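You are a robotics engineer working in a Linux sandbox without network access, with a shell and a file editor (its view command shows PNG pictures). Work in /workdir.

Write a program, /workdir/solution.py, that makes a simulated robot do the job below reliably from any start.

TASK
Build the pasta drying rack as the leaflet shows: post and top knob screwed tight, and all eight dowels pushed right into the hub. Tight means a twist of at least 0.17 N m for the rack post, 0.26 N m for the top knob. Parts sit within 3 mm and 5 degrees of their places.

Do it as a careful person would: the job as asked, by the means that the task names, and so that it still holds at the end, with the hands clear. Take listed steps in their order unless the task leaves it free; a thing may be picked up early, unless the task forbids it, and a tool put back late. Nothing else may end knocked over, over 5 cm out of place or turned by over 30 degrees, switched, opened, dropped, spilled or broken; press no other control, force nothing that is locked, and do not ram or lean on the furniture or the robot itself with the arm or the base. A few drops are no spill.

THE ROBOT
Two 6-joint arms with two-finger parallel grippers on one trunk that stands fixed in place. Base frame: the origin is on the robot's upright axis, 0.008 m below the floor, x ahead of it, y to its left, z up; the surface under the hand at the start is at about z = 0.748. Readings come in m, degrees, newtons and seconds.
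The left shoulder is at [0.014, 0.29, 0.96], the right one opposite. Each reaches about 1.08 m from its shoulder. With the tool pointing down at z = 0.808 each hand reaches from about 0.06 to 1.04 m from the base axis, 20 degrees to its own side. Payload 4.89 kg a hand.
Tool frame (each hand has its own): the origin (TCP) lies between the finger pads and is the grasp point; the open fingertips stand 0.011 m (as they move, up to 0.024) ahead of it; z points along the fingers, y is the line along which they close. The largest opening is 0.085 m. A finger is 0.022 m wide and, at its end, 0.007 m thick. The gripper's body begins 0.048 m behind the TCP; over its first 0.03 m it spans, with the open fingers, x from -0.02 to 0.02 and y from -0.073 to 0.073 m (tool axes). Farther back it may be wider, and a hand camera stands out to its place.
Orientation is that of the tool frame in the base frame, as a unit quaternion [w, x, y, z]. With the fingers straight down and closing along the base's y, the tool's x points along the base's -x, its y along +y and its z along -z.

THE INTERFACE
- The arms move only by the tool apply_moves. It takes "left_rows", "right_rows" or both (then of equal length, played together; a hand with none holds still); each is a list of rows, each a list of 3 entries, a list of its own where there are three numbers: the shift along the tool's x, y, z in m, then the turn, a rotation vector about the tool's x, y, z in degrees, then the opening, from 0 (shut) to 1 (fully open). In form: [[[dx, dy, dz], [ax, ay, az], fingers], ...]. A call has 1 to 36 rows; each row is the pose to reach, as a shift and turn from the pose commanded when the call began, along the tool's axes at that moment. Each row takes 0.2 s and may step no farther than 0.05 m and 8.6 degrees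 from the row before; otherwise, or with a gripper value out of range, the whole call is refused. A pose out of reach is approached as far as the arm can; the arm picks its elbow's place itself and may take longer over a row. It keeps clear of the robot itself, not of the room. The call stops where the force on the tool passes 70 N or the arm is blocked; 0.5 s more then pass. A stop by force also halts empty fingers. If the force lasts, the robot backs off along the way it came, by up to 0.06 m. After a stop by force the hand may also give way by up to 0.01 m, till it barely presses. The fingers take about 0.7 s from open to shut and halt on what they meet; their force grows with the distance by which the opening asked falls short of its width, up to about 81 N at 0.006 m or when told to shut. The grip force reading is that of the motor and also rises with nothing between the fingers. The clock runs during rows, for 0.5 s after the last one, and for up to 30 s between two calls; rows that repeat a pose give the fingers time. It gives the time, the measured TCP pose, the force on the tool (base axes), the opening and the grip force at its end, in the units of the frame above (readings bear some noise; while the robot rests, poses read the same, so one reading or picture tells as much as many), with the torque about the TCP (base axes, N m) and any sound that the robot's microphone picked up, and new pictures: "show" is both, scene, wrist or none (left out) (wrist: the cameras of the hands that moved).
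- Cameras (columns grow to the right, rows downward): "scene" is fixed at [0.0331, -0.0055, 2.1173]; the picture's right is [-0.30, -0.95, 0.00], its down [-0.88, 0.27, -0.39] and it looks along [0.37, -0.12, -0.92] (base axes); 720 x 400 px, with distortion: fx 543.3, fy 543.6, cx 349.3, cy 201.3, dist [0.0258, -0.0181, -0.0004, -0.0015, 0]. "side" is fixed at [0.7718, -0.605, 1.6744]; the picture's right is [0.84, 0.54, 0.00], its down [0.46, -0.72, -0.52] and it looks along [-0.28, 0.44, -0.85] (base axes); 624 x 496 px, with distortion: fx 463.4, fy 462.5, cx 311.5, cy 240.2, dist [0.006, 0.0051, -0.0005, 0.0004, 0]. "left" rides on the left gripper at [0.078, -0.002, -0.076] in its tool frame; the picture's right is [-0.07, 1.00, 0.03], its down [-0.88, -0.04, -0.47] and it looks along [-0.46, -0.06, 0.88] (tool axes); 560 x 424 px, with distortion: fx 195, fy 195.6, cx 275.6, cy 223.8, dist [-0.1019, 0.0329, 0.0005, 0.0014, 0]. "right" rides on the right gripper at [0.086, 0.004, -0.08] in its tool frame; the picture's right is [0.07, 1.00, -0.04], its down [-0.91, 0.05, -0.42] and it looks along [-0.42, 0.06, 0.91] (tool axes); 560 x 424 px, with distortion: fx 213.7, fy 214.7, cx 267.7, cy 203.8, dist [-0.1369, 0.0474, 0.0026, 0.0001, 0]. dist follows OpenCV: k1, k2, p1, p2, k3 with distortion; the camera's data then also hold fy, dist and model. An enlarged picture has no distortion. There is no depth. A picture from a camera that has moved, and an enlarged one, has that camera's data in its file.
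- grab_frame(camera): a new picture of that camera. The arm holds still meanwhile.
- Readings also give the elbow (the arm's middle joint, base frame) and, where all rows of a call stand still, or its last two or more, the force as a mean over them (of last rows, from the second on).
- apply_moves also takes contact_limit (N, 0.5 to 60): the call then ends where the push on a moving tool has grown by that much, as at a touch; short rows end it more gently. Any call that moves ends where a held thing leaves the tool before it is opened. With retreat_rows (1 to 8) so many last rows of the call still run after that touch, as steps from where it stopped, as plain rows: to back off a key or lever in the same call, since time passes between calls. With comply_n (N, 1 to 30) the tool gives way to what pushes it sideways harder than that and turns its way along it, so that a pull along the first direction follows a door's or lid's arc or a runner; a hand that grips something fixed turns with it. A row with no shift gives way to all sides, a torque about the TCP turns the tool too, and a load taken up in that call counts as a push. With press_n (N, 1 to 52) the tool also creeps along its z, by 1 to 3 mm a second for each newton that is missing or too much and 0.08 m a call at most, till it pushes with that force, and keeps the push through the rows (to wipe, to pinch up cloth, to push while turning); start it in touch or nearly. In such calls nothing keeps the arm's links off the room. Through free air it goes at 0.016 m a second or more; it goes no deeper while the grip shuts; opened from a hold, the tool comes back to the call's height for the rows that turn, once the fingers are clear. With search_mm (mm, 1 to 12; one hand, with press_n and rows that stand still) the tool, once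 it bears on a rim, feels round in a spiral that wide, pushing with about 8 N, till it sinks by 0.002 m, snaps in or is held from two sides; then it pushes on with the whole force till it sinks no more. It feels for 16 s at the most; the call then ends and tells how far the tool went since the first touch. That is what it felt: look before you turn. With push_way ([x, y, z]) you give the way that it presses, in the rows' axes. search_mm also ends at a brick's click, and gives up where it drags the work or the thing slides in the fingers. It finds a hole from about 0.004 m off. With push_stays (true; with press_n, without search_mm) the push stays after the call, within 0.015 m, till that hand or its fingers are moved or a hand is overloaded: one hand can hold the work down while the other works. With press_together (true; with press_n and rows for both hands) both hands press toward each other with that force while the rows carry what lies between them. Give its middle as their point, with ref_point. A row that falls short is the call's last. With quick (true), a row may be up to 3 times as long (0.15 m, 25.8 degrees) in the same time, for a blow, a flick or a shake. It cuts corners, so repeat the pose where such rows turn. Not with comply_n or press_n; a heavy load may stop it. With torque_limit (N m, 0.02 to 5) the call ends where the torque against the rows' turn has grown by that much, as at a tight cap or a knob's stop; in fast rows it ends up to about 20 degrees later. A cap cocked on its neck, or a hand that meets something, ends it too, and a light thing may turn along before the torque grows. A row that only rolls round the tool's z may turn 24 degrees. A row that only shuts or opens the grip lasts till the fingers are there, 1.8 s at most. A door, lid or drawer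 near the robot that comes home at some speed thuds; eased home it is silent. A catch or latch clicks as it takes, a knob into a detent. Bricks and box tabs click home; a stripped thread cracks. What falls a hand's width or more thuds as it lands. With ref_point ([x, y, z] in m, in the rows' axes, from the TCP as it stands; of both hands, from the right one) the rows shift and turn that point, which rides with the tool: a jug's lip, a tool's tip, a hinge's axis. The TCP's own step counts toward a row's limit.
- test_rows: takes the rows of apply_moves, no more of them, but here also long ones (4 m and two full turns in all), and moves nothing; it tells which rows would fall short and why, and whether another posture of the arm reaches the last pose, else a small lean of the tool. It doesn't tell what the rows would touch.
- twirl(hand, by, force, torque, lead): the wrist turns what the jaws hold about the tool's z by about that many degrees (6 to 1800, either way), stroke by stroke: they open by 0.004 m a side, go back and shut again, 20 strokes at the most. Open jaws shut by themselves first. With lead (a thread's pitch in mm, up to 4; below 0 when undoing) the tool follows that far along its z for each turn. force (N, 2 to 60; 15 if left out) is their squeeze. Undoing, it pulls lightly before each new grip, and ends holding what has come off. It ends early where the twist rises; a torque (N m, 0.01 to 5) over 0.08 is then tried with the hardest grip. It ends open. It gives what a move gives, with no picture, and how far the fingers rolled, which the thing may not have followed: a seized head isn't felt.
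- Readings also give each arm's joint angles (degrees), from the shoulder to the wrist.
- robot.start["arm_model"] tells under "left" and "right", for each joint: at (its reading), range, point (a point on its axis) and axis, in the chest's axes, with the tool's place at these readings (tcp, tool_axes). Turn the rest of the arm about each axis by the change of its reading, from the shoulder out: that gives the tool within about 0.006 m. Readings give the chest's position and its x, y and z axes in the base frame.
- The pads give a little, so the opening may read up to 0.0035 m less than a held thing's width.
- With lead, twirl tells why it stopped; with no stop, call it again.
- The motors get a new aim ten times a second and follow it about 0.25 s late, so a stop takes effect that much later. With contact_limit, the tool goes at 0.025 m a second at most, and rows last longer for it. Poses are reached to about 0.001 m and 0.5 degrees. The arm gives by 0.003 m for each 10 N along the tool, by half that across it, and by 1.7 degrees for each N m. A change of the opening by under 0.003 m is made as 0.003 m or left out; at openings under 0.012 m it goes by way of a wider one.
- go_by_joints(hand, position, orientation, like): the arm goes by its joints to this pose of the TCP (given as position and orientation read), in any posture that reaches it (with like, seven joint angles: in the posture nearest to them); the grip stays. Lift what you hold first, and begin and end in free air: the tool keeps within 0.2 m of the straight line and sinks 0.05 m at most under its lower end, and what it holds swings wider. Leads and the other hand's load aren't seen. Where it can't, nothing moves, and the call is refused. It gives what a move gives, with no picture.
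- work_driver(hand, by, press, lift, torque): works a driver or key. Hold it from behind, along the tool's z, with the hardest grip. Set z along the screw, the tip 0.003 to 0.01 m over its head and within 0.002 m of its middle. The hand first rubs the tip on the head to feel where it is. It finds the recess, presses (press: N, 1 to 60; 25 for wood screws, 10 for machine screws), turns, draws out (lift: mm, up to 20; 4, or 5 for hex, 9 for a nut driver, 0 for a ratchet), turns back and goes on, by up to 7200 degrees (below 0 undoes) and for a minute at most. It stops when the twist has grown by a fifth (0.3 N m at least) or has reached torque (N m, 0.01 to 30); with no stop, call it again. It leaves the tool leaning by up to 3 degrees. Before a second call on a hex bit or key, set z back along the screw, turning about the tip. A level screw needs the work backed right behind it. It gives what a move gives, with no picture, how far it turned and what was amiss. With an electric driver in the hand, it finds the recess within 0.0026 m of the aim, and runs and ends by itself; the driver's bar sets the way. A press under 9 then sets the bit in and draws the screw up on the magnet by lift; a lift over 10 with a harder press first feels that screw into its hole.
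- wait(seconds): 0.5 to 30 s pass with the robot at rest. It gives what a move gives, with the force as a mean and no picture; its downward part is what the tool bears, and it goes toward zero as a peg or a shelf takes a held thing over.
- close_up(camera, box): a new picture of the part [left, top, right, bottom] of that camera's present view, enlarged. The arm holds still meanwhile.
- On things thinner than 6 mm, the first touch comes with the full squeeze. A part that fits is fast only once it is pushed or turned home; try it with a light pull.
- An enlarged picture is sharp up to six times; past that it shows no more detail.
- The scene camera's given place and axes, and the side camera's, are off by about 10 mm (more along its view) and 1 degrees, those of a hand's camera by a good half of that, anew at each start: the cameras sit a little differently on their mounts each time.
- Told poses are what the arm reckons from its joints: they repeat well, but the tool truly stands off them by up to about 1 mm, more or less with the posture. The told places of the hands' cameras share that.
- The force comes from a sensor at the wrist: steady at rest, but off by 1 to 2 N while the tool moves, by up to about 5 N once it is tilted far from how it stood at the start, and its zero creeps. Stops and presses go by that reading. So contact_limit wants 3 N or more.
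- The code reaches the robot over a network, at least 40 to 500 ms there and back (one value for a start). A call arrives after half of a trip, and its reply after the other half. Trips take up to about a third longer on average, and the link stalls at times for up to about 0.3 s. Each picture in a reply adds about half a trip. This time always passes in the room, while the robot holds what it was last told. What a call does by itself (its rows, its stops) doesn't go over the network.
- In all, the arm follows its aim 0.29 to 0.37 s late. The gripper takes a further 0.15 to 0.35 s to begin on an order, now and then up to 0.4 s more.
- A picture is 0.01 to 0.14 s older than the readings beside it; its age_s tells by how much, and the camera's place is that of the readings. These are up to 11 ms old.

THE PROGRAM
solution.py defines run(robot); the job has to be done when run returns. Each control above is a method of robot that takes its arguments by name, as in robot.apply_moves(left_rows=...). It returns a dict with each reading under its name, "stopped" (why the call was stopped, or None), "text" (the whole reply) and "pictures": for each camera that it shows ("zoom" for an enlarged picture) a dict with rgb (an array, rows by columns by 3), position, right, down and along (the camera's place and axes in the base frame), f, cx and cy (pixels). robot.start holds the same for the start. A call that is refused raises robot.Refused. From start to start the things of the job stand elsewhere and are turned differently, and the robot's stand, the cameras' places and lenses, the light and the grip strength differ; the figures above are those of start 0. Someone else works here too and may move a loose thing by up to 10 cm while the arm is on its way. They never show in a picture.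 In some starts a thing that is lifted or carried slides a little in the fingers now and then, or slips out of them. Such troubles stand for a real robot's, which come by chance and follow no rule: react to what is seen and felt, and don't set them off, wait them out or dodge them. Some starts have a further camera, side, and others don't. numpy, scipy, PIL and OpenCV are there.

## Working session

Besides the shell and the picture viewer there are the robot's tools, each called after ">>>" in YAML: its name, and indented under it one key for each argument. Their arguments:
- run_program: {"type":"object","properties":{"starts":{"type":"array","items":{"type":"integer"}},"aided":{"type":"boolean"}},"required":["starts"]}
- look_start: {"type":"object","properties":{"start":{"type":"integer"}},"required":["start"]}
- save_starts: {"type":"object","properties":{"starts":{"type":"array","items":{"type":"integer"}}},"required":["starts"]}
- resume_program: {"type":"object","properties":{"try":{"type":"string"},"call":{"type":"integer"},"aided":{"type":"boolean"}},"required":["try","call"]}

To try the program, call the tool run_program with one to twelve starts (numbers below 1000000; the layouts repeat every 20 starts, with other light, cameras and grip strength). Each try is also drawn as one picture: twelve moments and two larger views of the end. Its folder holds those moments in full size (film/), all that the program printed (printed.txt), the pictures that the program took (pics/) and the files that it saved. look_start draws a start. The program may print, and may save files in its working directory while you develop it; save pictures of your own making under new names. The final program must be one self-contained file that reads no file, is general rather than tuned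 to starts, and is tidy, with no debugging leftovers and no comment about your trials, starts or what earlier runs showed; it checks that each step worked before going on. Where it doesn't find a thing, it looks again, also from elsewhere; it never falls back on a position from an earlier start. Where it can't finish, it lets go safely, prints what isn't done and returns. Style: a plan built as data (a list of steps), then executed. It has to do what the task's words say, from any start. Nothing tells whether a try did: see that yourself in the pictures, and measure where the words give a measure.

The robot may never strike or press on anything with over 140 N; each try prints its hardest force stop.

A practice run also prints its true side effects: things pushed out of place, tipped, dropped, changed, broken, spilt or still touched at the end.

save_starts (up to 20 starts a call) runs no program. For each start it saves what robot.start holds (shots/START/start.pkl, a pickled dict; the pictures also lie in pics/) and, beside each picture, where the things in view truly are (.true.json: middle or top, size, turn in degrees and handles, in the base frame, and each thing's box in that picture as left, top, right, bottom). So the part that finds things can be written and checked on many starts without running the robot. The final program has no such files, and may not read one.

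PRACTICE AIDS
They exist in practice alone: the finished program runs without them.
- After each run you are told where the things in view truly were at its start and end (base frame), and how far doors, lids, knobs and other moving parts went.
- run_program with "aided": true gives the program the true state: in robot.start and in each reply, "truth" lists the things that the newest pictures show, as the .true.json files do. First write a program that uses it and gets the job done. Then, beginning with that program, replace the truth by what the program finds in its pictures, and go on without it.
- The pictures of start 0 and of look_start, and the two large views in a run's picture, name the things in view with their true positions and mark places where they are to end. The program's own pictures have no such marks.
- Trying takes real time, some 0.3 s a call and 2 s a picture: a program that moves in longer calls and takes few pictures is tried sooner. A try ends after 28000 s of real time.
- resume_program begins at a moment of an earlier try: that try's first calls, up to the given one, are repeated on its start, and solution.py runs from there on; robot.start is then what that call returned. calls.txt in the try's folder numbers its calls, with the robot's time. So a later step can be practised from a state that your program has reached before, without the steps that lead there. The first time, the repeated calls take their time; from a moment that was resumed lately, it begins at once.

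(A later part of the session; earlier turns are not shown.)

```bash
cd /workdir; cat src/30_view.py src/40_fit.py src/42_shapes.py src/45_find.py
```

```text
# ---------------------------------------------------------------- pictures

class Camera:
    """A hand camera: its lens, its told seat on the tool, and the correction found for that seat."""

    def __init__(self, picture, tool):
        self.wide = picture
        self.seat = inverse(tool) @ told_pose(picture)
        self.correction, self.calibrated = np.eye(4), False


def told_pose(picture):
    return pose(picture["position"], axes_along(np.array(picture["along"]), np.array(picture["right"])))


class View:
    """One picture of a hand camera, with the geometry to go between pixels and places."""

    def __init__(self, picture, camera, opening, told=None):
        self.rgb, self.camera, self.opening = picture["rgb"], camera, opening
        self.told = told_pose(picture) if told is None else told
        self.tool = self.told @ inverse(camera.seat)
        self.focal = np.array([picture["f"], picture.get("fy", picture["f"])])
        self.middle = np.array([picture["cx"], picture["cy"]])
        self.size = np.array(self.rgb.shape[1::-1])
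        self.distortion = picture.get("dist", np.zeros(5))

    @property
    def eye(self):
        return self.told @ self.camera.correction

    def project(self, points):
        local = apply(inverse(self.eye), points)
        flat = np.clip(local[..., :2] / np.maximum(local[..., 2:], 1e-4), -9, 9)
        x, y = flat[..., 0], flat[..., 1]
        k1, k2, p1, p2, k3 = self.distortion
        r2 = np.minimum(x * x + y * y, 4.0)
        gain = 1 + r2 * (k1 + r2 * (k2 + r2 * k3))
        bent = np.stack([x * gain + 2 * p1 * x * y + p2 * (r2 + 2 * x * x),
                         y * gain + 2 * p2 * x * y + p1 * (r2 + 2 * y * y)], axis=-1)
        return bent * self.focal + self.middle

    def covers(self, pixels, border=2):
        return ((pixels > border) & (pixels < self.size - 1 - border)).all(axis=-1)


def sample(image, pixels):
    """The image's values at a two-dimensional array of pixel places."""
    return cv2.remap(image, pixels.astype(np.float32), None, cv2.INTER_LINEAR, borderMode=cv2.BORDER_REPLICATE)


# ---------------------------------------------------------------- fitting shapes to the edges in pictures

class Solid:
    """A convex body with a regular outline, from its profile of (radius, height) pairs, lowest first.

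    creases numbers the profile's corners that show as lines; those below traced_from are not looked for.
    """

    def __init__(self, profile, sides=32, creases=(), traced_from=0, spacing=0.002):
        profile = np.array(profile, float)
        half = np.pi / sides
        widen = 1 / np.cos(half) if sides <= 8 else 1 + half ** 2 / 3
        corners = np.array([heading(np.degrees(half) * (2 * k - 1)) for k in range(sides + 1)])
        rings = profile[:, :1, None] * widen * corners + profile[:, 1:, None] * UP
        slopes = unit(np.cross(np.diff(corners, axis=0), np.diff(rings[:, 1:], axis=0)))
        normals = np.concatenate([np.tile(-UP, (1, sides, 1)), slopes, np.tile(UP, (1, sides, 1))])
        self.normals = normals.reshape(-1, 3)
        self.offsets = (normals * np.concatenate([rings[:1, 1:], rings[:, 1:]])).sum(axis=-1).ravel()
        self.corners = rings.reshape(-1, 3)
        marks = []
        for i, k in itertools.product(range(traced_from, len(rings)), range(sides)):
            edges = [(rings[i, k + 1], normals[i, k], i in creases, 1)]
            if i + 1 < len(rings):
                edges.append((rings[i + 1, k], normals[i + 1, k - 1], False, 0))
            for end, beside, crease, fewest in edges:
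                count = max(fewest, round(norm(end - rings[i, k]) / spacing))
                marks += [[*(rings[i, k] + (end - rings[i, k]) * (n + 0.5) / count), *unit(end - rings[i, k]),
                           *normals[i + 1, k], *beside, crease] for n in range(count)]
        self.marks = np.reshape(marks, (-1, 13))

    def outline(self, eye):
        """Points on the edges that show from eye, and the edges' directions there."""
        points, along = self.marks[:, :3], self.marks[:, 3:6]
        sight = unit(eye - points)
        one, two = ((self.marks[:, k:k + 3] * sight).sum(axis=1) for k in (6, 9))
        shows = (one * two < 0) | ((self.marks[:, 12] > 0) & (np.minimum(one, two) > 0.08))
        shows &= np.abs((along * sight).sum(axis=1)) < 0.96
        return points[shows], along[shows]

    def hides(self, eye, points):
        rate = (points - eye) @ self.normals.T
        reached = (self.offsets - self.normals @ eye) / np.where(rate == 0, 1e-12, rate)
        enters = np.where(rate < 0, reached, -np.inf).max(axis=1, initial=0)
        return enters < np.where(rate >= 0, reached, np.inf).min(axis=1, initial=0.998)


@dataclass
class Sight:
    """A shape to be matched in a view. placed gives its pose for a parameter vector; hiders stand in the way."""

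    view: View
    shape: list
    placed: callable
    hiders: list = field(default_factory=list)

    def scan(self, values, reach):
        """Lays out the visible edges and measures the picture's contrast across them, reach to either side."""
        frame, eye = self.placed(values), place(self.view.eye)
        bodies = [(solid, inverse(frame)) for solid in self.shape]
        bodies += [(solid, inverse(at)) for shape, at in self.hiders for solid in shape]
        found = []
        for number, solid in enumerate(self.shape):
            points, along = solid.outline(apply(inverse(frame), eye))
            world = apply(frame, points)
            shows = self.view.covers(self.view.project(world), 4)
            for other, back in bodies[:number] + bodies[number + 1:]:
                shows &= ~other.hides(apply(back, eye), apply(back, world))
            found.append(np.hstack([points, along])[shows])
        self.points, along = np.hsplit(np.vstack(found), 2)
        if len(self.points) < 8:
            raise Setback("a part is out of the camera's view")
        self.pixels = self.pixels_at(values)
        tangent = unit(self.view.project(apply(frame, self.points + 1e-4 * along)) - self.pixels)
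        self.normals = tangent[:, ::-1] * [1, -1]
        self.density = self.view.focal[0] / np.median(apply(inverse(self.view.eye) @ frame, self.points)[:, 2])
        span = int(reach * self.density) + 4
        self.steps = np.arange(-span, span + 0.1, 0.5)
        across = self.pixels[:, None] + self.steps[:, None] * self.normals[:, None]
        image = self.view.rgb.astype(np.float32)
        colours = np.mean([sample(image, across + k * tangent[:, None]) for k in (-2, -1, 0, 1, 2)], axis=0)
        change = ndimage.gaussian_filter1d(colours, 1.8, axis=1, order=1, mode="nearest") @ EDGE_CHANNELS.T
        light = ndimage.gaussian_filter1d(colours.mean(axis=2), 16, axis=1, mode="nearest")
        self.contrast = norm(change) / (light + 25)

    def pixels_at(self, values):
        return self.view.project(apply(self.placed(values), self.points))

    def best_shift(self):
        """The shift of the whole outline that lies on most contrast, as an offset for each of its points."""
        ticks = np.linspace(self.steps[0], self.steps[-1], min(len(self.steps) // 2, 61))
        shifts = np.array([shift for shift in itertools.product(ticks, ticks) if np.hypot(*shift) < ticks[-1]])
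        votes = ndimage.gaussian_filter1d(self.contrast / (self.contrast + 0.06), 1 + 0.0008 * self.density, axis=1)
        columns = np.rint((shifts @ self.normals.T - self.steps[0]) * 2).astype(int)
        score = votes[np.arange(len(votes)), columns].mean(axis=1) * (1 - 0.1 * (norm(shifts) / ticks[-1]) ** 2)
        return self.normals @ shifts[score.argmax()]

    def match(self, expected, leeway):
        """Picks, for each point, the clearest edge near the expected offset."""
        middle, before, after = self.contrast[:, 1:-1], self.contrast[:, :-2], self.contrast[:, 2:]
        leeway = 1 + leeway * self.density
        near = np.exp(-0.5 * ((self.steps[1:-1] - np.reshape(expected, (-1, 1))) / leeway) ** 2)
        merit = middle / (middle + 0.1) * near * ((middle >= before) & (middle > after))
        pick = np.arange(len(merit)), merit.argmax(axis=1)
        bend = np.maximum(2 * middle[pick] - before[pick] - after[pick], 1e-9)
        self.offsets = self.steps[1:-1][pick[1]] + 0.25 * np.clip((after[pick] - before[pick]) / bend, -1, 1)
        self.trust = np.clip(middle[pick] / 0.025 - 0.4, 0, 1) * (merit[pick] > 0)
        self.tolerance = 0.6 * leeway

    def misfit(self, values):
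        return ((self.pixels_at(values) - self.pixels) * self.normals).sum(axis=1) - self.offsets

    def support(self, values):
        return float(np.mean(self.trust * (np.abs(self.misfit(values)) < 1 + 0.0003 * self.density)))


EDGE_CHANNELS = np.array([[2.0, -2.0, 0.0], [0.6, 0.6, -1.2], [0.25, 0.25, 0.25]])


def fit(sights, spread, reach):
    """Finds the parameters, each expected within its spread of zero, that lay all shapes on their edges.

    Returns them with the share of the outline that lies on an edge, in the worst of the sights.
    """
    spread = np.array(spread, float)
    values = np.zeros(len(spread))
    for number, leeway in enumerate((0.0025, 0.002, 0.0012, 0.0007, 0.0004, 0.0003)):
        for sight in sights:
            sight.scan(values, 2.5 * leeway if number else reach)
            sight.match(0 if number else sight.best_shift(), leeway)
        for round_ in range(4):
            stiffness, pull = np.eye(len(spread)), -values / spread
            for sight in sights:
                misfit = sight.misfit(values)
                slope = np.array([sight.misfit(values + step) - misfit for step in np.diag(spread * 1e-3)]) * 1e3
                doubt = 1 + (misfit / sight.tolerance) ** 2 if number or round_ else 1
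                weight = sight.trust / doubt ** 2 * 60 / len(misfit)
                stiffness += (slope * weight) @ slope.T
                pull -= slope @ (weight * misfit)
            values = values + spread * np.linalg.solve(stiffness, pull)
    return values, min(sight.support(values) for sight in sights)


# ---------------------------------------------------------------- the parts' shapes

FOOT_TOP, FOOT_STUD = 0.022, 0.032
POST_SHOULDER, POST_LENGTH = 0.22, 0.269
HUB_FACE, HUB_HEIGHT, HOLE_HEIGHT, HOLE_DEPTH = 0.036, 0.04, 0.012, 0.02
DOWEL_LENGTH = 0.16
KNOB_HEIGHT = 0.034
THREAD_PITCH = 0.00125

FOOT = [Solid([(0.0848, 0.002), (0.0848, 0.019), (0.0844, 0.0205), (0.0833, 0.0216), (0.082, FOOT_TOP)],
              sides=96, traced_from=1, spacing=0.006)]
POST = [Solid([(0.015, 0), (0.015, 0.219), (0.014, POST_SHOULDER)], spacing=0.004),
        Solid([(0.0071, POST_SHOULDER), (0.0071, 0.258), (0.005, 0.26)], sides=20),
        Solid([(0.0038, 0.26), (0.0038, 0.268), (0.003, POST_LENGTH)], sides=12)]
HUB = [Solid([(HUB_FACE, 0), (HUB_FACE, 0.024)], sides=8, creases=(0, 1)),
       Solid([(0.018, 0.024), (0.018, 0.038), (0.016, HUB_HEIGHT)], creases=(1,)),
       Solid([(0.0075, -0.0002), (0.0075, 0)], sides=80)]
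DOWEL = [Solid([(0.0048, 0), (0.006, 0.0012), (0.006, 0.1588), (0.0048, DOWEL_LENGTH)], sides=40, spacing=0.004)]
KNOB = [Solid([(0.0046, -0.0002), (0.0046, 0)], sides=32),
        Solid([(0.015, 0), (0.015, 0.012)], sides=48, creases=(0,)),
        Solid([(0.015, 0.012), (0.018, 0.019), (0.018, 0.0274), (0.0156, 0.031), (0.0088, KNOB_HEIGHT)], sides=48)]
BLOCK = [Solid([(1, 0), (1, 1)], sides=4, traced_from=2)]


def block(start, end, half_x, half_y):
    """The matrix that stretches BLOCK from start to end."""
    return pose(start, np.column_stack([[half_x, 0, 0], [0, half_y, 0], np.subtract(end, start)]))


def fingertip_reach(opening):
    return 0.024 - 0.057 + np.sqrt(0.057 ** 2 - (opening / 2 - 0.006) ** 2)


def gripper_hiders(tool, opening):
    """Blocks that cover a gripper, a little generously."""
    tip, half = fingertip_reach(opening), opening / 2
    blocks = [block([0, 0, -0.14], [0, 0, -0.062], 0.035, 0.04)]
    for side in (1, -1):
        blocks += [block([0, side * (half + 0.0045), tip - 0.045], [0, side * (half + 0.0035), tip + 0.002], 0.013, 0.0055),
                   block([0, side * (half + 0.019), tip - 0.05], [0, side * (half + 0.007), tip - 0.004], 0.011, 0.008),
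                   block([0, side * 0.036, -0.075], [0, side * (half + 0.017), tip - 0.041], 0.022, 0.022)]
    return [(BLOCK, tool @ matrix) for matrix in blocks]


# ---------------------------------------------------------------- finding things on the table by their colours

GREEN, PALE, WOOD, RED = range(4)


def ramp(values, low, high):
    return np.clip((values - low) / (high - low), 0, 1)


def level_grid(middle, half, cell):
    """Points on a level plane; the first index runs along x, the second along y."""
    x, y = (np.arange(-size, size, cell) for size in np.broadcast_to(half, 2))
    return np.stack(np.meshgrid(x, y, [0.0], indexing="ij"), axis=-1)[:, :, 0] + middle


def unhidden(view, hiders):
    """1 where the picture shows neither the own gripper nor one of the hiders."""
    mask = np.ones(view.rgb.shape[:2], np.float32)
    for shape, at in gripper_hiders(view.tool, view.opening) + list(hiders):
        for solid in shape:
            corners = apply(at, solid.corners)
            corners = corners[apply(inverse(view.eye), corners)[:, 2] > 0.005]
            if len(corners) > 2:
                cv2.fillConvexPoly(mask, cv2.convexHull(view.project(corners).astype(np.int32)), 0)
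    return cv2.erode(mask, np.ones((5, 5)))


def colour_classes(view, usable):
    """Each pixel's likeness to table, marble, light wood and red wood, judged against the table's colour."""
    red, green, blue = np.log(cv2.GaussianBlur(view.rgb.astype(np.float32), (0, 0), 0.8) + 8).transpose(2, 0, 1)
    tones = np.dstack([red - green, green - blue, green])
    pixels = view.project(level_grid([0.65, -0.05, TABLE_GUESS], (0.35, 0.6), 0.005))
    lying = sample(tones, pixels)[view.covers(pixels) & (sample(usable, pixels) > 0.5)]
    if len(lying) < 50:
        return np.zeros((*usable.shape, 4), np.float32)
    greenness = 0.4 * lying[:, 1] - lying[:, 0]
    table = np.median(lying[greenness > np.percentile(greenness, 88) - 0.07], axis=0)
    redder, yellower, lighter = (tones - table).transpose(2, 0, 1)
    warm = ramp(redder + 0.5 * yellower, 0.17, 0.3)
    foreign = ramp(redder - 0.4 * np.minimum(yellower, 0.05), 0.055, 0.105)
    blond = ramp(lighter - 2 * (redder - 0.33), -0.7, -0.25)
    return np.dstack([(1 - foreign) * ramp(lighter, -1.2, -0.9) * ramp(lighter, 0.65, 0.45),
                      np.maximum(foreign * ramp(lighter, -0.15, 0.1), ramp(lighter, 0.3, 0.5)) * (1 - warm),
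                      warm * blond, warm * (1 - blond)]).astype(np.float32)


def glassy(view, green):
    """Where thin lines on the table's colour betray a clear thing."""
    light = np.log(view.rgb.mean(axis=2, dtype=np.float32) + 8)
    lines = np.abs(cv2.GaussianBlur(light, (0, 0), 0.8) - ndimage.median_filter(light, 9)) > 0.033
    lines &= ndimage.binary_erosion(ndimage.binary_closing(green > 0.5, iterations=3), iterations=4)
    strokes = ndimage.label(lines, np.ones((3, 3)))[0]
    lines &= np.bincount(strokes.ravel())[strokes] >= 12
    return ndimage.binary_closing(ndimage.binary_dilation(lines, iterations=3), iterations=8)


@dataclass(frozen=True)
class Pattern:
    """How a thing looks from above: a disc or bar of some colours, with other colours around it."""

    colours: tuple
    around: tuple
    radius: float
    length: float = 0.0


class TopView:
    """The colour classes of some pictures, laid flat on one level plane."""

    def __init__(self, views, middle, half, cell, hiders=(), mind_glass=False):
        self.points, self.cell = level_grid(middle, half, cell), cell
        total, weight, self.greens = 0, 0, []
        for view in views:
            usable, pixels = unhidden(view, hiders), view.project(self.points)
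            steepness = unit(place(view.eye) - self.points)[..., 2]
            share = view.covers(pixels) * sample(usable, pixels) * ramp(steepness, 0.35, 1) ** 2
            classes = colour_classes(view, usable)
            self.greens.append((view, cv2.erode(classes[..., GREEN] * usable, np.ones((3, 3)))))
            if mind_glass:
                classes[glassy(view, classes[..., GREEN]), GREEN] = 0
            total = total + sample(classes, pixels) * share[..., None]
            weight = weight + share
        self.classes = (total / (weight + 1e-4)[..., None]).astype(np.float32)

    def share(self, colours, points):
        """How much of the given colours lies at the given places."""
        cells = (points - self.points[0, 0])[None, :, 1::-1] / self.cell
        return float((sample(self.classes, cells) @ np.array(colours)).mean())

    def seen_through(self, points):
        """For a two-dimensional array of places in the air: whether some picture shows bare table behind them."""
        return np.any([view.covers(view.project(points)) & (sample(green, view.project(points)) > 0.7)
                       for view, green in self.greens], axis=0)

    def find(self, pattern, scale, least):
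        """Places that look like the pattern, best first, as (score, point, yaw of a bar)."""
        radius, length = pattern.radius * scale, pattern.length * scale
        inner, outer = (self.classes @ np.float32(colours) for colours in (pattern.colours, pattern.around))
        size = np.ceil((length / 2 + radius + 0.015) / self.cell)
        offsets = level_grid([self.cell / 2, self.cell / 2, 0], (size + 0.5) * self.cell - 1e-9, self.cell)
        yaws = np.arange(0, 180, 3) if length else [0]

        def outside(points, yaw):
            if not length:
                return norm(points) - radius
            return np.maximum(np.abs(points @ heading(yaw)) - length / 2, np.abs(points @ heading(yaw + 90)) - radius)

        def mean_under(image, kernel):
            return cv2.filter2D(image, -1, np.float32(kernel / kernel.sum()), borderType=cv2.BORDER_CONSTANT)

        scores = []
        for yaw in yaws:
            gap = outside(offsets, yaw)
            border = ramp(gap, 0.001, 0.004) * ramp(gap, 0.014, 0.008)
            scores.append(mean_under(inner, ramp(gap, 0.0005, -0.002)) + mean_under(outer, border) - 1)
        best, best_yaw = np.max(scores, axis=0), np.argmax(scores, axis=0)
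        found = []
        while best.max() > least:
            cell = np.unravel_index(best.argmax(), best.shape)
            found.append((float(best[cell]), self.points[cell], yaws[best_yaw[cell]]))
            best[outside(self.points - self.points[cell], yaws[best_yaw[cell]]) < 0.008] = 0
        return found
```

```bash
cd /workdir; cat src/60_hand.py; sed -n 1,250p src/70_bench.py
```

```text
# ---------------------------------------------------------------- the robot's hands

class Rig:
    """The robot, its latest readings and its two hands."""

    def __init__(self, robot):
        self.robot, self.reading = robot, robot.start
        self.hands = [Hand(self, side) for side in ("left", "right")]

    def other(self, hand):
        return self.hands[hand is self.hands[0]]

    def play(self, tracks, **options):
        """Takes each hand through its list of poses. Returns why the move was cut short, or None."""
        length = max(map(len, tracks.values()))
        tracks = {hand: track + track[-1:] * (length - len(track)) for hand, track in tracks.items()}
        for first in range(0, length, MAX_ROWS):
            pieces = {hand: track[first:first + MAX_ROWS] for hand, track in tracks.items()}
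            rows = {hand.side + "_rows": hand.rows(piece) for hand, piece in pieces.items()}
            self.reading = self.robot.apply_moves(**rows, **options)
            stopped = self.reading["stopped"]
            for hand, piece in pieces.items():
                hand.aim = hand.now if stopped else piece[-1]
            for hand in self.hands:
                hand.check_load(hand in pieces and "left the tool" in self.reading["text"])
            if stopped:
                return stopped
        return None


class Hand:
    """One arm with its gripper and camera. aim is the pose last commanded, now the one measured."""

    def __init__(self, rig, side):
        self.rig, self.side = rig, side
        self.arm = Arm(rig.reading["arm_model"][side], np.array(rig.reading["chest position"]))
        self.aim, self.opening = self.now, FULL_OPENING
        self.camera = Camera(rig.reading["pictures"][side], self.now)
        self.flank = np.sign(self.arm.base[1])
        self.rest = pose([0.48, 0.5 * self.flank, 1.2], leaning(0))
        self.rest_angles = self.arm.solve(self.rest)
        self.load = None

    def read(self, name):
        return np.array(self.rig.reading[f"{self.side}_{name}"], float)

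    @property
    def now(self):
        return pose(self.read("position"), Rotation.from_quat(np.roll(self.read("orientation"), -1)).as_matrix())

    @property
    def angles(self):
        solved = self.arm.solve(self.now)
        return self.read("joint angles")[Arm.JOINTS] if solved is None else solved

    @property
    def width(self):
        return float(self.read("grip_width"))

    @property
    def riders(self):
        """Balls, in the tool's frame, for the gripper and what it carries."""
        return np.vstack([GRIPPER_BALLS, finger_balls(max(self.width, self.opening))] + ([self.load.balls] if self.load else []))

    def outward(self, point):
        """The yaw in which this arm reaches for a point."""
        return bearing(point - self.arm.base)

    def rows(self, track):
        rows, last = [], np.zeros(3)
        for step in inverse(self.aim) @ np.array(track):
            turn = rotation_vector(step)
            last = min(turn, turn - 360 * unit(turn), key=lambda option: norm(option - last))
            rows.append([place(step).tolist(), last.tolist(), float(np.clip(self.opening / FULL_OPENING, 0, 1))])
        return rows

    def play(self, track, **options):
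        return self.rig.play({self: track}, **options)

    def follow(self, track):
        if self.play(track):
            raise Setback(f"the {self.side} hand was stopped on its way")

    def glide(self, goal, step=0.03):
        self.follow(line(self.aim, goal, step) + [goal])

    def trim(self):
        """In free air, draws aim toward the measured pose; the arm's own scatter is only partly followed."""
        error = inverse(self.aim) @ self.now
        change = np.concatenate([place(error), rotation_vector(error)])
        self.aim = self.aim @ nudge(change * (0.35 if norm(change[:3]) < 0.0013 and norm(change[3:]) < 0.4 else 1))

    def move(self, goal, step=0.03):
        self.glide(goal, step)
        self.trim()

    def settle(self, goal, step=0.03):
        """Goes to a pose in free air and takes out what error is left."""
        for _ in range(3):
            self.glide(goal, step)
            if norm(place(self.now) - place(goal)) < 0.0006:
                break
            self.trim()

    def feel(self, goal, step=0.0015, force=5):
        """Creeps toward a pose, and tells whether something was touched on the way."""
        return bool(self.play(line(self.aim, goal, step), contact_limit=force))

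    def grip(self, opening):
        self.opening = opening
        self.play([self.aim])

    def wrench(self):
        """Force and torque on the tool at the end of the last move."""
        return np.array([self.read("ft_force"), self.read("ft_torque")])

    def weigh(self):
        """Force and torque on the tool at rest."""
        self.play([self.aim] * 3)
        return self.wrench()

    def check_load(self, reported_gone):
        if self.load and (reported_gone or self.width < 0.6 * self.load.width):
            name, self.load = self.load.kind.name, None
            raise Setback(f"the {name} slipped out of the {self.side} hand")

    def track_through(self, postures):
        """Tool poses, one a row, along straight lines in joint space."""
        fine = np.vstack([np.linspace(a, b, 2 + int(2 * np.abs(b - a).max())) for a, b in zip(postures, postures[1:])])
        tools = self.arm.forward(fine)[0]
        steps = inverse(tools[:-1]) @ tools[1:]
        pace = 0.6 if self.load else 1
        effort = np.cumsum(np.maximum(norm(place(steps)) / 0.04, norm(rotation_vector(steps)) / 7.2)) / pace
        marks = np.linspace(0, effort[-1], int(effort[-1]) + 2)[1:-1]
        return list(tools[np.searchsorted(effort, marks)]) + [tools[-1]]

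    def picture(self):
        picture = self.rig.robot.grab_frame(camera=self.side)["pictures"][self.side]
        return View(picture, self.camera, self.width)

    def close_up(self, points, margin=12):
        """An enlarged picture that takes in the given points."""
        wide = View(self.camera.wide, self.camera, self.width, told=self.now @ self.camera.seat)
        pixels = np.clip(wide.project(points), 0, wide.size)
        low, high = pixels.min(axis=0) - margin, pixels.max(axis=0) + margin
        half = wide.size / 2 * np.clip(((high - low) / wide.size).max(), 1 / 6, 1)
        centre = np.clip((low + high) / 2, half, wide.size - half)
        box = np.concatenate([centre - half, centre + half]).round().astype(int).tolist()
        picture = self.rig.robot.close_up(camera=self.side, box=box)["pictures"]["zoom"]
        return View(picture, self.camera, self.width)


# ---------------------------------------------------------------- looking at the work and fetching parts

@dataclass(frozen=True, eq=False)
class Kind:
    """A kind of part."""

    name: str
    shape: list
    pattern: Pattern
    length: float
    radius: float
    waist: float = 0.0      # its width where it is held
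    held_at: float = 0.0    # how far along its axis that is
    tilts: tuple = ()       # leans of the fingers on it, best first
    girth: float = 0.0      # its width at the middle, if it can be upset
    lies: tuple = ()        # how it usually lies, as (height of its underside, lean of its axis)
    odd_lies: tuple = ()    # how else it may lie after a fall
    headroom: float = 0.055  # how far a hand has to rise from the fitted part to be clear of the rack

    @property
    def rod(self):
        return self.pattern.length > 0


TOP_TILTS = (0, 10, 20, 28, 36)
LEAST_TILT, MOST_TILT = -50, 36     # how far the fingers can lean just above the table
ASKEW = ((0.002, 82), (0.012, 90), (0.03, 90), (0.002, 74))
FOOT_KIND = Kind("foot", FOOT, Pattern((0, 1, 0.3, 0), (1, 0, 0.7, 0.7), 0.085), FOOT_TOP, 0.085)
POST_KIND = Kind("post", POST, Pattern((0, 0.2, 1, 0.1), (1, 0.3, 0, 0.9), 0.015, POST_SHOULDER), POST_LENGTH, 0.015,
                 waist=0.03, held_at=0.09, tilts=(-35, -27, -43), lies=((0.018, 90), (0, 90)), odd_lies=ASKEW,
                 headroom=0.09)
HUB_KIND = Kind("hub", HUB, Pattern((0, 0, 0.7, 1), (1, 0.7, 0.2, 0), 0.038), HUB_HEIGHT, 0.039,
                waist=0.036, held_at=0.0335, tilts=TOP_TILTS, girth=2 * HUB_FACE, lies=((0, 0), (0, 180)),
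                odd_lies=((0.015, 0), (0.015, 180), (0, 147), (0, 90)))
DOWEL_KIND = Kind("dowel", DOWEL, Pattern((0, 0.3, 1, 0), (1, 0.6, 0, 1), 0.006, DOWEL_LENGTH), DOWEL_LENGTH, 0.006,
                  waist=0.012, held_at=0.1, tilts=(25, 15, 33, 5), lies=((0.018, 90), (0, 90)), odd_lies=ASKEW)
KNOB_KIND = Kind("knob", KNOB, Pattern((0, 0.2, 1, 0.5), (1, 0.6, 0, 0.4), 0.018), KNOB_HEIGHT, 0.018,
                 waist=0.036, held_at=0.0235, tilts=TOP_TILTS, girth=0.036, lies=((0, 180), (0, 0)),
                 odd_lies=((0.015, 180), (0.015, 0), (0, 90)))
PARTS = {HUB_KIND: 1, POST_KIND: 1, DOWEL_KIND: 8, KNOB_KIND: 1}


@dataclass
class Find:
    """A loose part as it was seen: its pose, the close views of it, and the ground around it."""

    kind: Kind
    part: np.ndarray
    views: list = field(default_factory=list)
    top: TopView = None

    @property
    def upset(self):
        return not self.kind.rod and axis_of(self.part)[2] < 0.98

    @property
    def spread(self):
        """How far its pose may be off. A part that needed a second view may lie in any way."""
        if self.kind.rod:
            return [0.005, 0.005, 0.005, 4, 2 if len(self.views) < 2 else 6, 0.01]
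        return [0.005, 0.005, 0.0007, 0.2, 0.2, 10] if len(self.views) < 2 else [0.008] * 3 + [10] * 3


class Grasp(NamedTuple):
    cost: float
    hand: Hand
    part: np.ndarray
    tool: np.ndarray
    width: float


@dataclass
class Load:
    """A part in a hand: its pose in the tool's frame, where it was taken from, and whether it is in the rack yet."""

    kind: Kind
    in_hand: np.ndarray
    source: np.ndarray
    width: float
    scale: float
    engaged: bool = False

    @property
    def balls(self):
        return part_balls(self.kind, self.in_hand, self.scale)


def part_balls(kind, part, scale):
    length, radius = kind.length * scale, kind.radius * scale
    inset = min(radius, length / 2)
    return balls_along(*apply(part, [UP * inset, UP * (length - inset)]), radius, 1 + int(length / 0.03))


def pinch(point, depth, yaw, tilt, width):
    """The tool pose that has point between its pads and its fingertips' lowest corner depth below it."""
    inset = (depth - 0.011 * abs(np.sin(np.radians(tilt)))) / np.cos(np.radians(tilt))
    axes = leaning(yaw, tilt)
    return pose(point - axes[:, 2] * (fingertip_reach(width) - inset), axes)


class Bench:
    """Knows where the things on the table are, and picks parts up."""

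    def __init__(self, robot):
        self.rig = Rig(robot)
        self.hands, self.pilot = self.rig.hands, Pilot(self.rig)
        self.scale, self.base = 1.0, None
        self.wanted = dict(PARTS)
        self.spots, self.duds = {}, []
        self.overviews = 0

    @property
    def table(self):
        return TABLE_GUESS if self.base is None else self.base[2]

    def scaled(self, frame, extra=0.0):
        return frame @ np.diag([self.scale + extra] * 3 + [1])

    def along(self, part, distance):
        """The point on a part's axis at a nominal distance from its lower end."""
        return apply(part, UP * distance * self.scale)

    def extent(self, kind, part):
        return apply(self.scaled(part), np.vstack([solid.corners for solid in kind.shape]))

    def rack_hiders(self):
        """Blocks round whatever stands on the foot."""
        return [(BLOCK, block(ball[:3] - UP * ball[3], ball[:3] + UP * ball[3], ball[3], ball[3]))
                for ball in self.pilot.rack]

    def refine(self, views, kind, guess, spread, reach, about=None, hiders=()):
        """The part's pose that best fits the views, and how well. spread is given in the axes of about."""
        about = pose(self.along(guess, kind.length / 2), guess[:3, :3]) if about is None else about
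        local = inverse(about) @ guess
        sights = [Sight(view, kind.shape, lambda values: self.scaled(about @ nudge(values) @ local),
                        gripper_hiders(view.tool, view.opening) + list(hiders)) for view in views]
        try:
            values, support = fit(sights, spread, reach)
        except Setback:
            return guess, 0.0
        return about @ nudge(values) @ local, support

    def best_fit(self, views, kind, guesses, spread, reach, enough=0.9, **options):
        """Refines guess after guess until one fits well enough. A rod is then also tried slid along its length."""
        def search(best, guesses, reach, enough):
            for guess in guesses:
                if best[1] > enough:
                    break
                result = self.refine(views, kind, guess, spread, reach, **options)
                best = result if result[1] > best[1] + 0.02 else best
            return best

        best = search((guesses[0], 0.0), guesses, reach, enough)
        if kind.rod and best[1] > 0.35:
            slid = [best[0] @ pose(UP * 0.005 * steps * way) for steps in range(1, 6) for way in (1, -1)]
            best = search(best, slid, 0.003, 0.96)
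        return best

    def sight_load(self, hand, witnesses=(), hiders=()):
        """Measures how the carried part sits in the fingers, in the hand's own view and in those of witnesses."""
        load, kind, tool = hand.load, hand.load.kind, hand.now
        points = np.vstack([self.extent(kind, tool @ load.in_hand), place(tool)])
        views = [hand.close_up(points[points[:, 2] < place(tool)[2] + 0.02]), *witnesses]
        about = tool @ pose([0, 0, 0.012])
        hiders = [*hiders, *gripper_hiders(tool, hand.width) * bool(witnesses)]
        spread = [0.006, 0.0005, 0.006, 0.3, 6, 0.3] if kind.rod else [0.004, 0.0005, 0.004, 0.7, 3, 0.7]
        guesses = [turned(tool @ load.in_hand, tool[:3, 1] * pitch, place(about)) for pitch in (0, -6, 6, -13, 13, -21, 21)]
        if kind is HUB_KIND:
            guesses = [guess @ nudge([0, 0, 0, 0, 0, spin]) for guess in guesses for spin in (0, -15, 15)]
            guesses = [self.best_fit(views, kind, guesses, [0.004] * 3 + [3, 3, 10], 0.012, 0.8)[0]]
        part, support = self.best_fit(views, kind, guesses, spread, 0.012, 0.75, about=about, hiders=hiders)
        if support < 0.5:
            raise Setback(f"the {kind.name} cannot be made out in the fingers")
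        load.in_hand = inverse(tool) @ part
        return part

    def rest(self, *hands):
        for hand in hands:
            self.pilot.travel(hand, hand.rest)

    # -- the whole table

    def overview(self):
        """Pictures of the table from above, from other places each time. Both hands end at rest."""
        views = [] if self.overviews else [View(hand.camera.wide, hand.camera, hand.width) for hand in self.hands]
        for hand in sorted(self.hands, key=lambda hand: -hand.flank * place(hand.now)[1]):
            hand.opening = FULL_OPENING
            self.rest(hand)
            views.append(hand.picture())
        x, y, yaw = ((0.62, 0.2, -25), (0.5, 0.1, 0), (0.66, 0.36, -70), (0.62, 0.12, 50))[self.overviews % 4]
        self.overviews += 1
        for hand in self.hands:
            self.pilot.travel(hand, pose([x, y * hand.flank, 1.19], leaning(yaw * hand.flank)))
            views.append(hand.picture())
            self.rest(hand)
        return views

    def find_foot(self, views):
        """Finds the foot roughly. A place that was measured closely is kept unless the foot has left it."""
        top = TopView(views, [0.7, 0, self.table + FOOT_TOP], (0.45, 0.7), 0.004)
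        scales = (0.94, 1.0, 1.07) if self.base is None else (self.scale,)
        found = [spot for scale in scales for spot in top.find(FOOT_KIND.pattern, scale, 0.25)]
        if not found:
            raise Setback("the foot is not in view")
        base = max(found, key=lambda spot: spot[0])[1] - UP * FOOT_TOP
        if self.base is None or norm(base - self.base) > 0.012:
            self.base = base

    def candidates(self, kind, tops, others):
        """Places on the table that look like a part, best first, as (point, yaw). The balls others cover other parts."""
        room, found = self.pilot.room, []
        ring = np.array([[heading(yaw) * 0.7 * kind.radius for yaw in range(0, 360, 30)]])
        for top in tops if kind.rod else tops[:1]:
            for score, point, yaw in top.find(kind.pattern, self.scale, 0.25):
                score -= 0.25 * sum(kind is other and norm(level(point - at)) < 0.02 for other, at in self.duds)
                score -= 0 if kind.rod else 0.4 * top.seen_through(point + ring).mean()
                score -= 0.25 * (overhung(point, others) or room.field is not None and room.distance(point[None])[0] == 0)
                if room.beyond_edges(point).max() < 0:
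                    found.append((score, point, yaw))
        return [spot[1:] for spot in sorted(found, key=lambda spot: -spot[0])]

    def find_parts(self, views):
        """Notes where the loose parts seem to be, and returns balls that cover them."""
        tops = [TopView(views, [0.68, 0, self.table + height], (0.5, 0.9), 0.002, self.rack_hiders())
                for height in (0.024, 0.008)]
        taken = np.empty((0, 4))
        for kind, count in self.wanted.items():
            self.spots[kind], first = [], len(taken)
            for point, yaw in self.candidates(kind, tops, taken) if count else []:
                if len(self.spots[kind]) < count and not overhung(point, taken[first:]):
                    self.spots[kind].append((point, yaw))
                    half = heading(yaw) * self.scale * (kind.length - kind.pattern.length / 2) * kind.rod
                    taken = np.vstack([taken, balls_along(point - half, point + half, kind.radius + 0.005, 31)])
        return taken

    def map_room(self, views):
        """Finds the loose parts, and maps everything else on the table as an obstacle."""
        self.pilot.room = Room(views, self.table)
        self.pilot.room.map_obstacles(np.vstack([[*self.base, 0.08 * self.scale], self.find_parts(views)]))
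        self.pilot.floor = self.table + 0.025

    def calibrate(self, hand):
        """Finds the hand camera's true seat, the foot's place and the parts' scale from five views of the foot."""
        target = self.base + UP * FOOT_TOP
        self.rest(self.rig.other(hand))

        def aimed(distance, roll, least):
            options = [(tilt, pose(target, leaning(hand.outward(target) + aside, tilt) @ rotation(UP * (roll + aside)))
                        @ pose(-UP * distance), abs(aside) + 2 * tilt)
```

```bash
cd /workdir; sed -n 251,480p src/70_bench.py
```

```text
                       for tilt in range(least, 60, 5) for aside in (0, -25, 25)]
            return min(options, key=lambda option: self.pilot.strain(hand, [option[1]]) + 0.005 * option[2])[:2]

        steepest = max(aimed(0.12, roll, 5)[0] for roll in (-80, 80))
        close, wide = [], []
        for distance, roll, least in ((0.3, -80, 5), (0.12, -80, 5), (0.12, -50, min(steepest + 27, 50)),
                                      (0.12, 80, 5), (0.3, 80, 5)):
            self.pilot.travel(hand, aimed(distance, roll, least)[1])
            close.append(hand.close_up([target + 0.105 * heading(yaw) for yaw in range(0, 360, 30)]))
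            if distance > 0.2:
                wide.append(hand.picture())

        def match(scale):
            def seen_from(view):
                return lambda values: (view.eye @ inverse(view.eye @ nudge(values))
                                       @ pose(self.base + values[6:9], np.eye(3) * (scale + values[9])))

            sights = [Sight(view, FOOT, seen_from(view), gripper_hiders(view.tool, view.opening)) for view in close]
            return *fit(sights, [0.006] * 3 + [0.7] * 3 + [0.02] * 3 + [0.05], 0.035), scale

        values, support, scale = max(map(match, (0.95, 1.0, 1.05)), key=lambda result: result[1])
        if support < 0.7:
            raise Setback("the views of the foot do not agree")
        hand.camera.correction, hand.camera.calibrated = nudge(values), True
        self.base, self.scale = self.base + values[6:9], scale + values[9]
        return wide

    # -- one loose part

    def floors_at(self, point):
        """The heights on which something at this place may lie: the table's, and perhaps the foot's."""
        over_foot = norm(level(point - self.base)) < (FOOT_KIND.radius + 0.012) * self.scale
        return [self.table] + [self.table + FOOT_TOP * self.scale] * int(over_foot)

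    def lying_poses(self, kind, eye, point, yaw, lies):
        """The poses that a part has if it shows at point from eye and lies in one of these ways."""
        middle, poses = UP * (kind.pattern.length or kind.length) * self.scale / 2, []
        for floor, (raised, lean) in itertools.product(self.floors_at(point), lies):
            turns = (0, 180) if kind.rod else range(0, 360, 30) if lean % 180 else (0,)
            for turn, spin in itertools.product(turns, (0, 15, 30) if kind is HUB_KIND else (0,)):
                part = pose(0, rotation(UP * (yaw + turn)) @ rotation([0, lean, 0]) @ rotation(UP * spin)) @ pose(-middle)
                height = floor + raised * self.scale - self.extent(kind, part)[:, 2].min()
                poses.append(shifted(part, eye + (point - eye) * (eye[2] - height) / (eye[2] - point[2])))
        return poses

    def hover(self, hands, point, unlike=None):
        """Brings the best of the hands to look down on a point, if possible from another side than unlike."""
        options, rack = [], self.pilot.rack
        for hand, aside, tilt, height in itertools.product(hands, (0, -35, 35, -70, 70), (0, 15, 30), (0.24, 0.32, 0.42)):
            axes = leaning(hand.outward(point) + aside, tilt)
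            eye = point + axes @ unit(np.array([0.25, 0, -1])) * height
            tool = pose(eye - axes @ place(hand.camera.seat), axes)
            cost = 0.001 * abs(aside) + 0.01 * tilt + 2 * height + 0.3 * norm(point - hand.arm.base)
            cost += ramp((cdist(np.linspace(point, eye, 30), rack[:, :3]) - rack[:, 3]).min(initial=1), 0.03, 0)
            cost += 0 if unlike is None else 2 * ramp(norm(swing(unit(eye - point), unit(unlike - point))), 30, 0)
            options.append((cost + self.pilot.strain(hand, [tool]), hand, tool))
        _, hand, tool = cheapest(options)
        self.rest(*(other for other in hands if other is not hand))
        hand.opening = FULL_OPENING
        self.pilot.travel(hand, tool)
        return hand

    def locate(self, kind, hands, spot=0):
        """Looks closely for a part at or near a place where one was seen."""
        if not self.spots[kind]:
            raise Setback(f"no loose {kind.name} is in view")
        point = level(self.spots[kind][spot][0]) + UP * (self.table + 0.024)
        hand = self.hover(hands, point)
        wide = hand.picture()
        eye, top = place(wide.eye), TopView([wide], point, 0.17 + kind.length / 2, 0.002, self.rack_hiders())
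        found = sorted(top.find(kind.pattern, self.scale, 0.3), key=lambda spot: 2 * norm(spot[1] - point) - spot[0])
        undisturbed = self.overviews == 1
        for _, at, yaw in found[:3]:
            find, seen_from = Find(kind, None, [], top), None
            outline = np.vstack([self.extent(kind, guess) for guess in self.lying_poses(kind, eye, at, yaw, kind.lies)])
            for lies, least in ((kind.lies, 0.8 if undisturbed else 1), (kind.lies + kind.odd_lies, 0.62)):
                self.hover([hand], at, seen_from)
                find.views.append(hand.close_up(outline, 12 + 8 * len(find.views)))
                find.part, support = self.best_fit(find.views, kind, self.lying_poses(kind, eye, at, yaw, lies), find.spread,
                                                   0.007 * len(find.views), 0.93 if kind.rod else 0.82,
                                                   hiders=self.rack_hiders())
                if support > least:
                    self.pilot.room.forget(part_balls(kind, find.part, self.scale))
                    return find
                seen_from = place(find.views[0].eye)
        self.duds.append((kind, point))
        raise Setback(f"the {kind.name} is not where it was seen")

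    def hold_on(self, kind, part, yaw, tilt):
        """The tool pose that holds a part. For a rod, yaw is not used: the fingers lean toward its leading end."""
        point, depth = self.along(part, kind.held_at), 0.014
        if kind.rod:
            way = -axis_of(part) * np.sign(tilt)
            yaw, tilt, depth = bearing(way), tilt + np.degrees(np.arcsin(way[2])), 0.006 + kind.radius * 0.85
        elif kind is HUB_KIND:
            point = point + UP * 0.009 * np.sin(np.radians(tilt))
            depth = point[2] - self.along(part, 0.024)[2] - 0.0022
        return pinch(point, min(depth, self.height_of(point) - 0.001), yaw, tilt, kind.waist * self.scale)

    def height_of(self, point):
        """How far a point in a part is above the table or the foot."""
        return min((point[2] - floor for floor in self.floors_at(point) if floor < point[2] - 0.003), default=0.005)

    def approaches(self, kind, hand, part, tilt):
        """The ways to take a part that leave it at the same tilt in the fingers, as (effort, part, tool)."""
        if not kind.rod:
            return [(0.0005 * abs(aside), part, self.hold_on(kind, part, hand.outward(place(part)) + aside, tilt))
                    for aside in range(-135, 136, 15)]
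        ends = [part, part @ nudge([0, 0, kind.length * self.scale, 180, 0, 0])] if kind is DOWEL_KIND else [part]
        return [(0.02 * abs(lean), end, turned(shifted(self.hold_on(kind, end, 0, tilt), UP * 0.00012 * abs(lean)),
                                               axis_of(end) * lean, place(end)))
                for end in ends for lean in (0, -12, 12) if not lean or self.height_of(self.along(end, kind.held_at)) > 0.018]

    def grasp(self, find, hand, part, tool, width, effort):
        """Rates a way to take a part by the arm's posture and by what lies under the fingers and a low camera."""
        cost = effort + 0.1 * norm(place(tool) - 0.2 * axis_of(tool) - hand.arm.base)
        cost += self.pilot.strain(hand, [tool, shifted(tool, UP * 0.07)]) if cost < np.inf else 0
        if find.top and cost < np.inf:
            cost += self.clutter_under(find.top, tool, width, find.kind.rod)
        return Grasp(cost, hand, part, tool, width)

    @staticmethod
    def clutter_under(top, tool, width, over_cradle=False):
        low = [[x, side * (width / 2 + out), 0.015] for x in (-0.01, 0.01) for out in (0.008, 0.018) for side in (1, -1)]
        low += [[0.1, y, z] for y in (-0.02, 0.02) for z in (-0.07, -0.1) if tool[2, 0] < -0.45]
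        return 1 - top.share((1, 0.7, 0, over_cradle), apply(tool, low))

    def best_grasp(self, find, hands, onward):
        """The best way to take a part to the rack. onward rates what comes after."""
        kind, options = find.kind, []
        for hand, tilt in itertools.product(hands, kind.tilts):
            ways = self.approaches(kind, hand, find.part, tilt)
            later = onward(hand, inverse(ways[0][2]) @ ways[0][1]) + 0.006 * abs(tilt - kind.tilts[0])
            options += [self.grasp(find, hand, part, tool, kind.waist * self.scale, effort + later)
                        for effort, part, tool in ways]
        return cheapest(options)

    def grasp_by_middle(self, find):
        """The best way to take a knob or a hub, however it lies, with the fingers closing across its axis."""
        kind, part, options = find.kind, find.part, []
        middle, width = self.along(part, kind.length / 2), kind.girth * self.scale
        across = np.array([part[:3, :3] @ heading(turn) for turn in range(0, 360, 45 if kind is HUB_KIND else 15)])
        for hand, way, tilt in itertools.product(self.hands, across[np.abs(across[:, 2]) < np.abs(across[:, 2]).min() + 0.1],
                                                 (0, 20, -20, MOST_TILT, -36, LEAST_TILT)):
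            yaw = bearing(way) - 90
            if kind is KNOB_KIND and abs(axis_of(part)[2]) < 0.9:
                yaw += wrap(bearing(axis_of(part)) - yaw, 180)
            tool = pose(middle, leaning(yaw, tilt)) @ pose(UP * (0.008 - fingertip_reach(width)))
            effort = 0.006 * abs(tilt) + 0.0005 * abs(wrap(yaw - hand.outward(middle)))
            effort += 2 * ramp(hand.flank * (self.base[1] - middle[1]), 0, 0.15)
            options.append(self.grasp(find, hand, part, tool, width, effort))
        return cheapest(options)

    def reach_round(self, hand, tool, width):
        """Lowers the open fingers round a part, and tells whether they got there. If not, they part what they met."""
        for slack in (0.018, 0.004):
            hand.opening = width + slack
            hand.settle(shifted(tool, UP * 0.035), 0.012)
            if not hand.feel(tool, 0.004, 8):
                return True
            if place(hand.now)[2] < place(tool)[2] + 0.004:
                hand.move(shifted(hand.now, UP * 0.001))
                return True
        hand.glide(shifted(hand.aim, -UP * 0.001))
        hand.grip(width + 0.04)
        return False

    def take(self, find, grasp):
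        """Picks a part up, after a last look at it. Returns the hand that has it."""
        kind, hand = find.kind, grasp.hand
        if grasp.cost > TOO_AWKWARD:
            raise Setback(f"there is no clear way to take the {kind.name}")
        if find.views[0].camera is not hand.camera:
            self.rest(self.rig.other(hand))
        hand.opening = FULL_OPENING
        self.pilot.travel(hand, shifted(grasp.tool, UP * 0.06))
        views = [hand.close_up(self.extent(kind, grasp.part))] + [view for view in find.views if view.camera is hand.camera]
        part, support = self.best_fit(views, kind, [grasp.part], find.spread, 0.005, hiders=self.rack_hiders())
        if support < 0.45:
            raise Setback(f"the {kind.name} has moved")
        middle = self.along(part, kind.length / 2)
        if kind.rod:
            tool = part @ inverse(grasp.part) @ grasp.tool
        else:
            tool = shifted(grasp.tool, middle - self.along(grasp.part, kind.length / 2))
        if not self.reach_round(hand, tool, grasp.width):
            raise Setback(f"the fingers met something beside the {kind.name}")
        hand.grip(0)
        if not -0.004 < hand.width - grasp.width < 0.004:
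            raise Setback(f"the fingers did not close on the {kind.name}")
        in_hand = inverse(hand.now) @ part
        held = self.along(in_hand, kind.held_at)
        in_hand = turned(in_hand, swing(axis_of(in_hand), axis_of(in_hand) * [1, 0, 1]), held)
        hand.load = Load(kind, shifted(in_hand, [0, -held[1], 0]), part, hand.width, self.scale)
        del self.spots[kind][np.argmin([norm(point - middle) for point, _ in self.spots[kind]])]
        hand.move(shifted(hand.aim, UP * 0.07), 0.015)
        return hand

    def put_down(self, hand, at):
        """Sets the carried part down on the table or its cradle."""
        tool = at @ inverse(hand.load.in_hand)
        self.pilot.travel(hand, shifted(tool, UP * 0.06))
        hand.feel(shifted(tool, -UP * 0.02), 0.003)
        self.let_go(hand)

    def let_go(self, hand, rise=0.06):
        """Opens the fingers and draws the hand up and away."""
        hand.load = None
        hand.grip(min(hand.width + 0.02, FULL_OPENING))
        self.draw_back(hand, rise)

    def draw_back(self, hand, rise):
        hand.play(line(hand.aim, self.raised(hand, rise), 0.02))

    @staticmethod
    def raised(hand, rise):
        """A pose above the hand's present one, drawn toward the shoulder if it would be out of reach."""
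        inward = unit(level(hand.arm.base - place(hand.aim)))
        goals = [shifted(hand.aim, UP * rise + inward * back) for back in (0, 0.01, 0.02, 0.04)]
        return next((goal for goal in goals if hand.arm.solve(goal) is not None), goals[-1])
```

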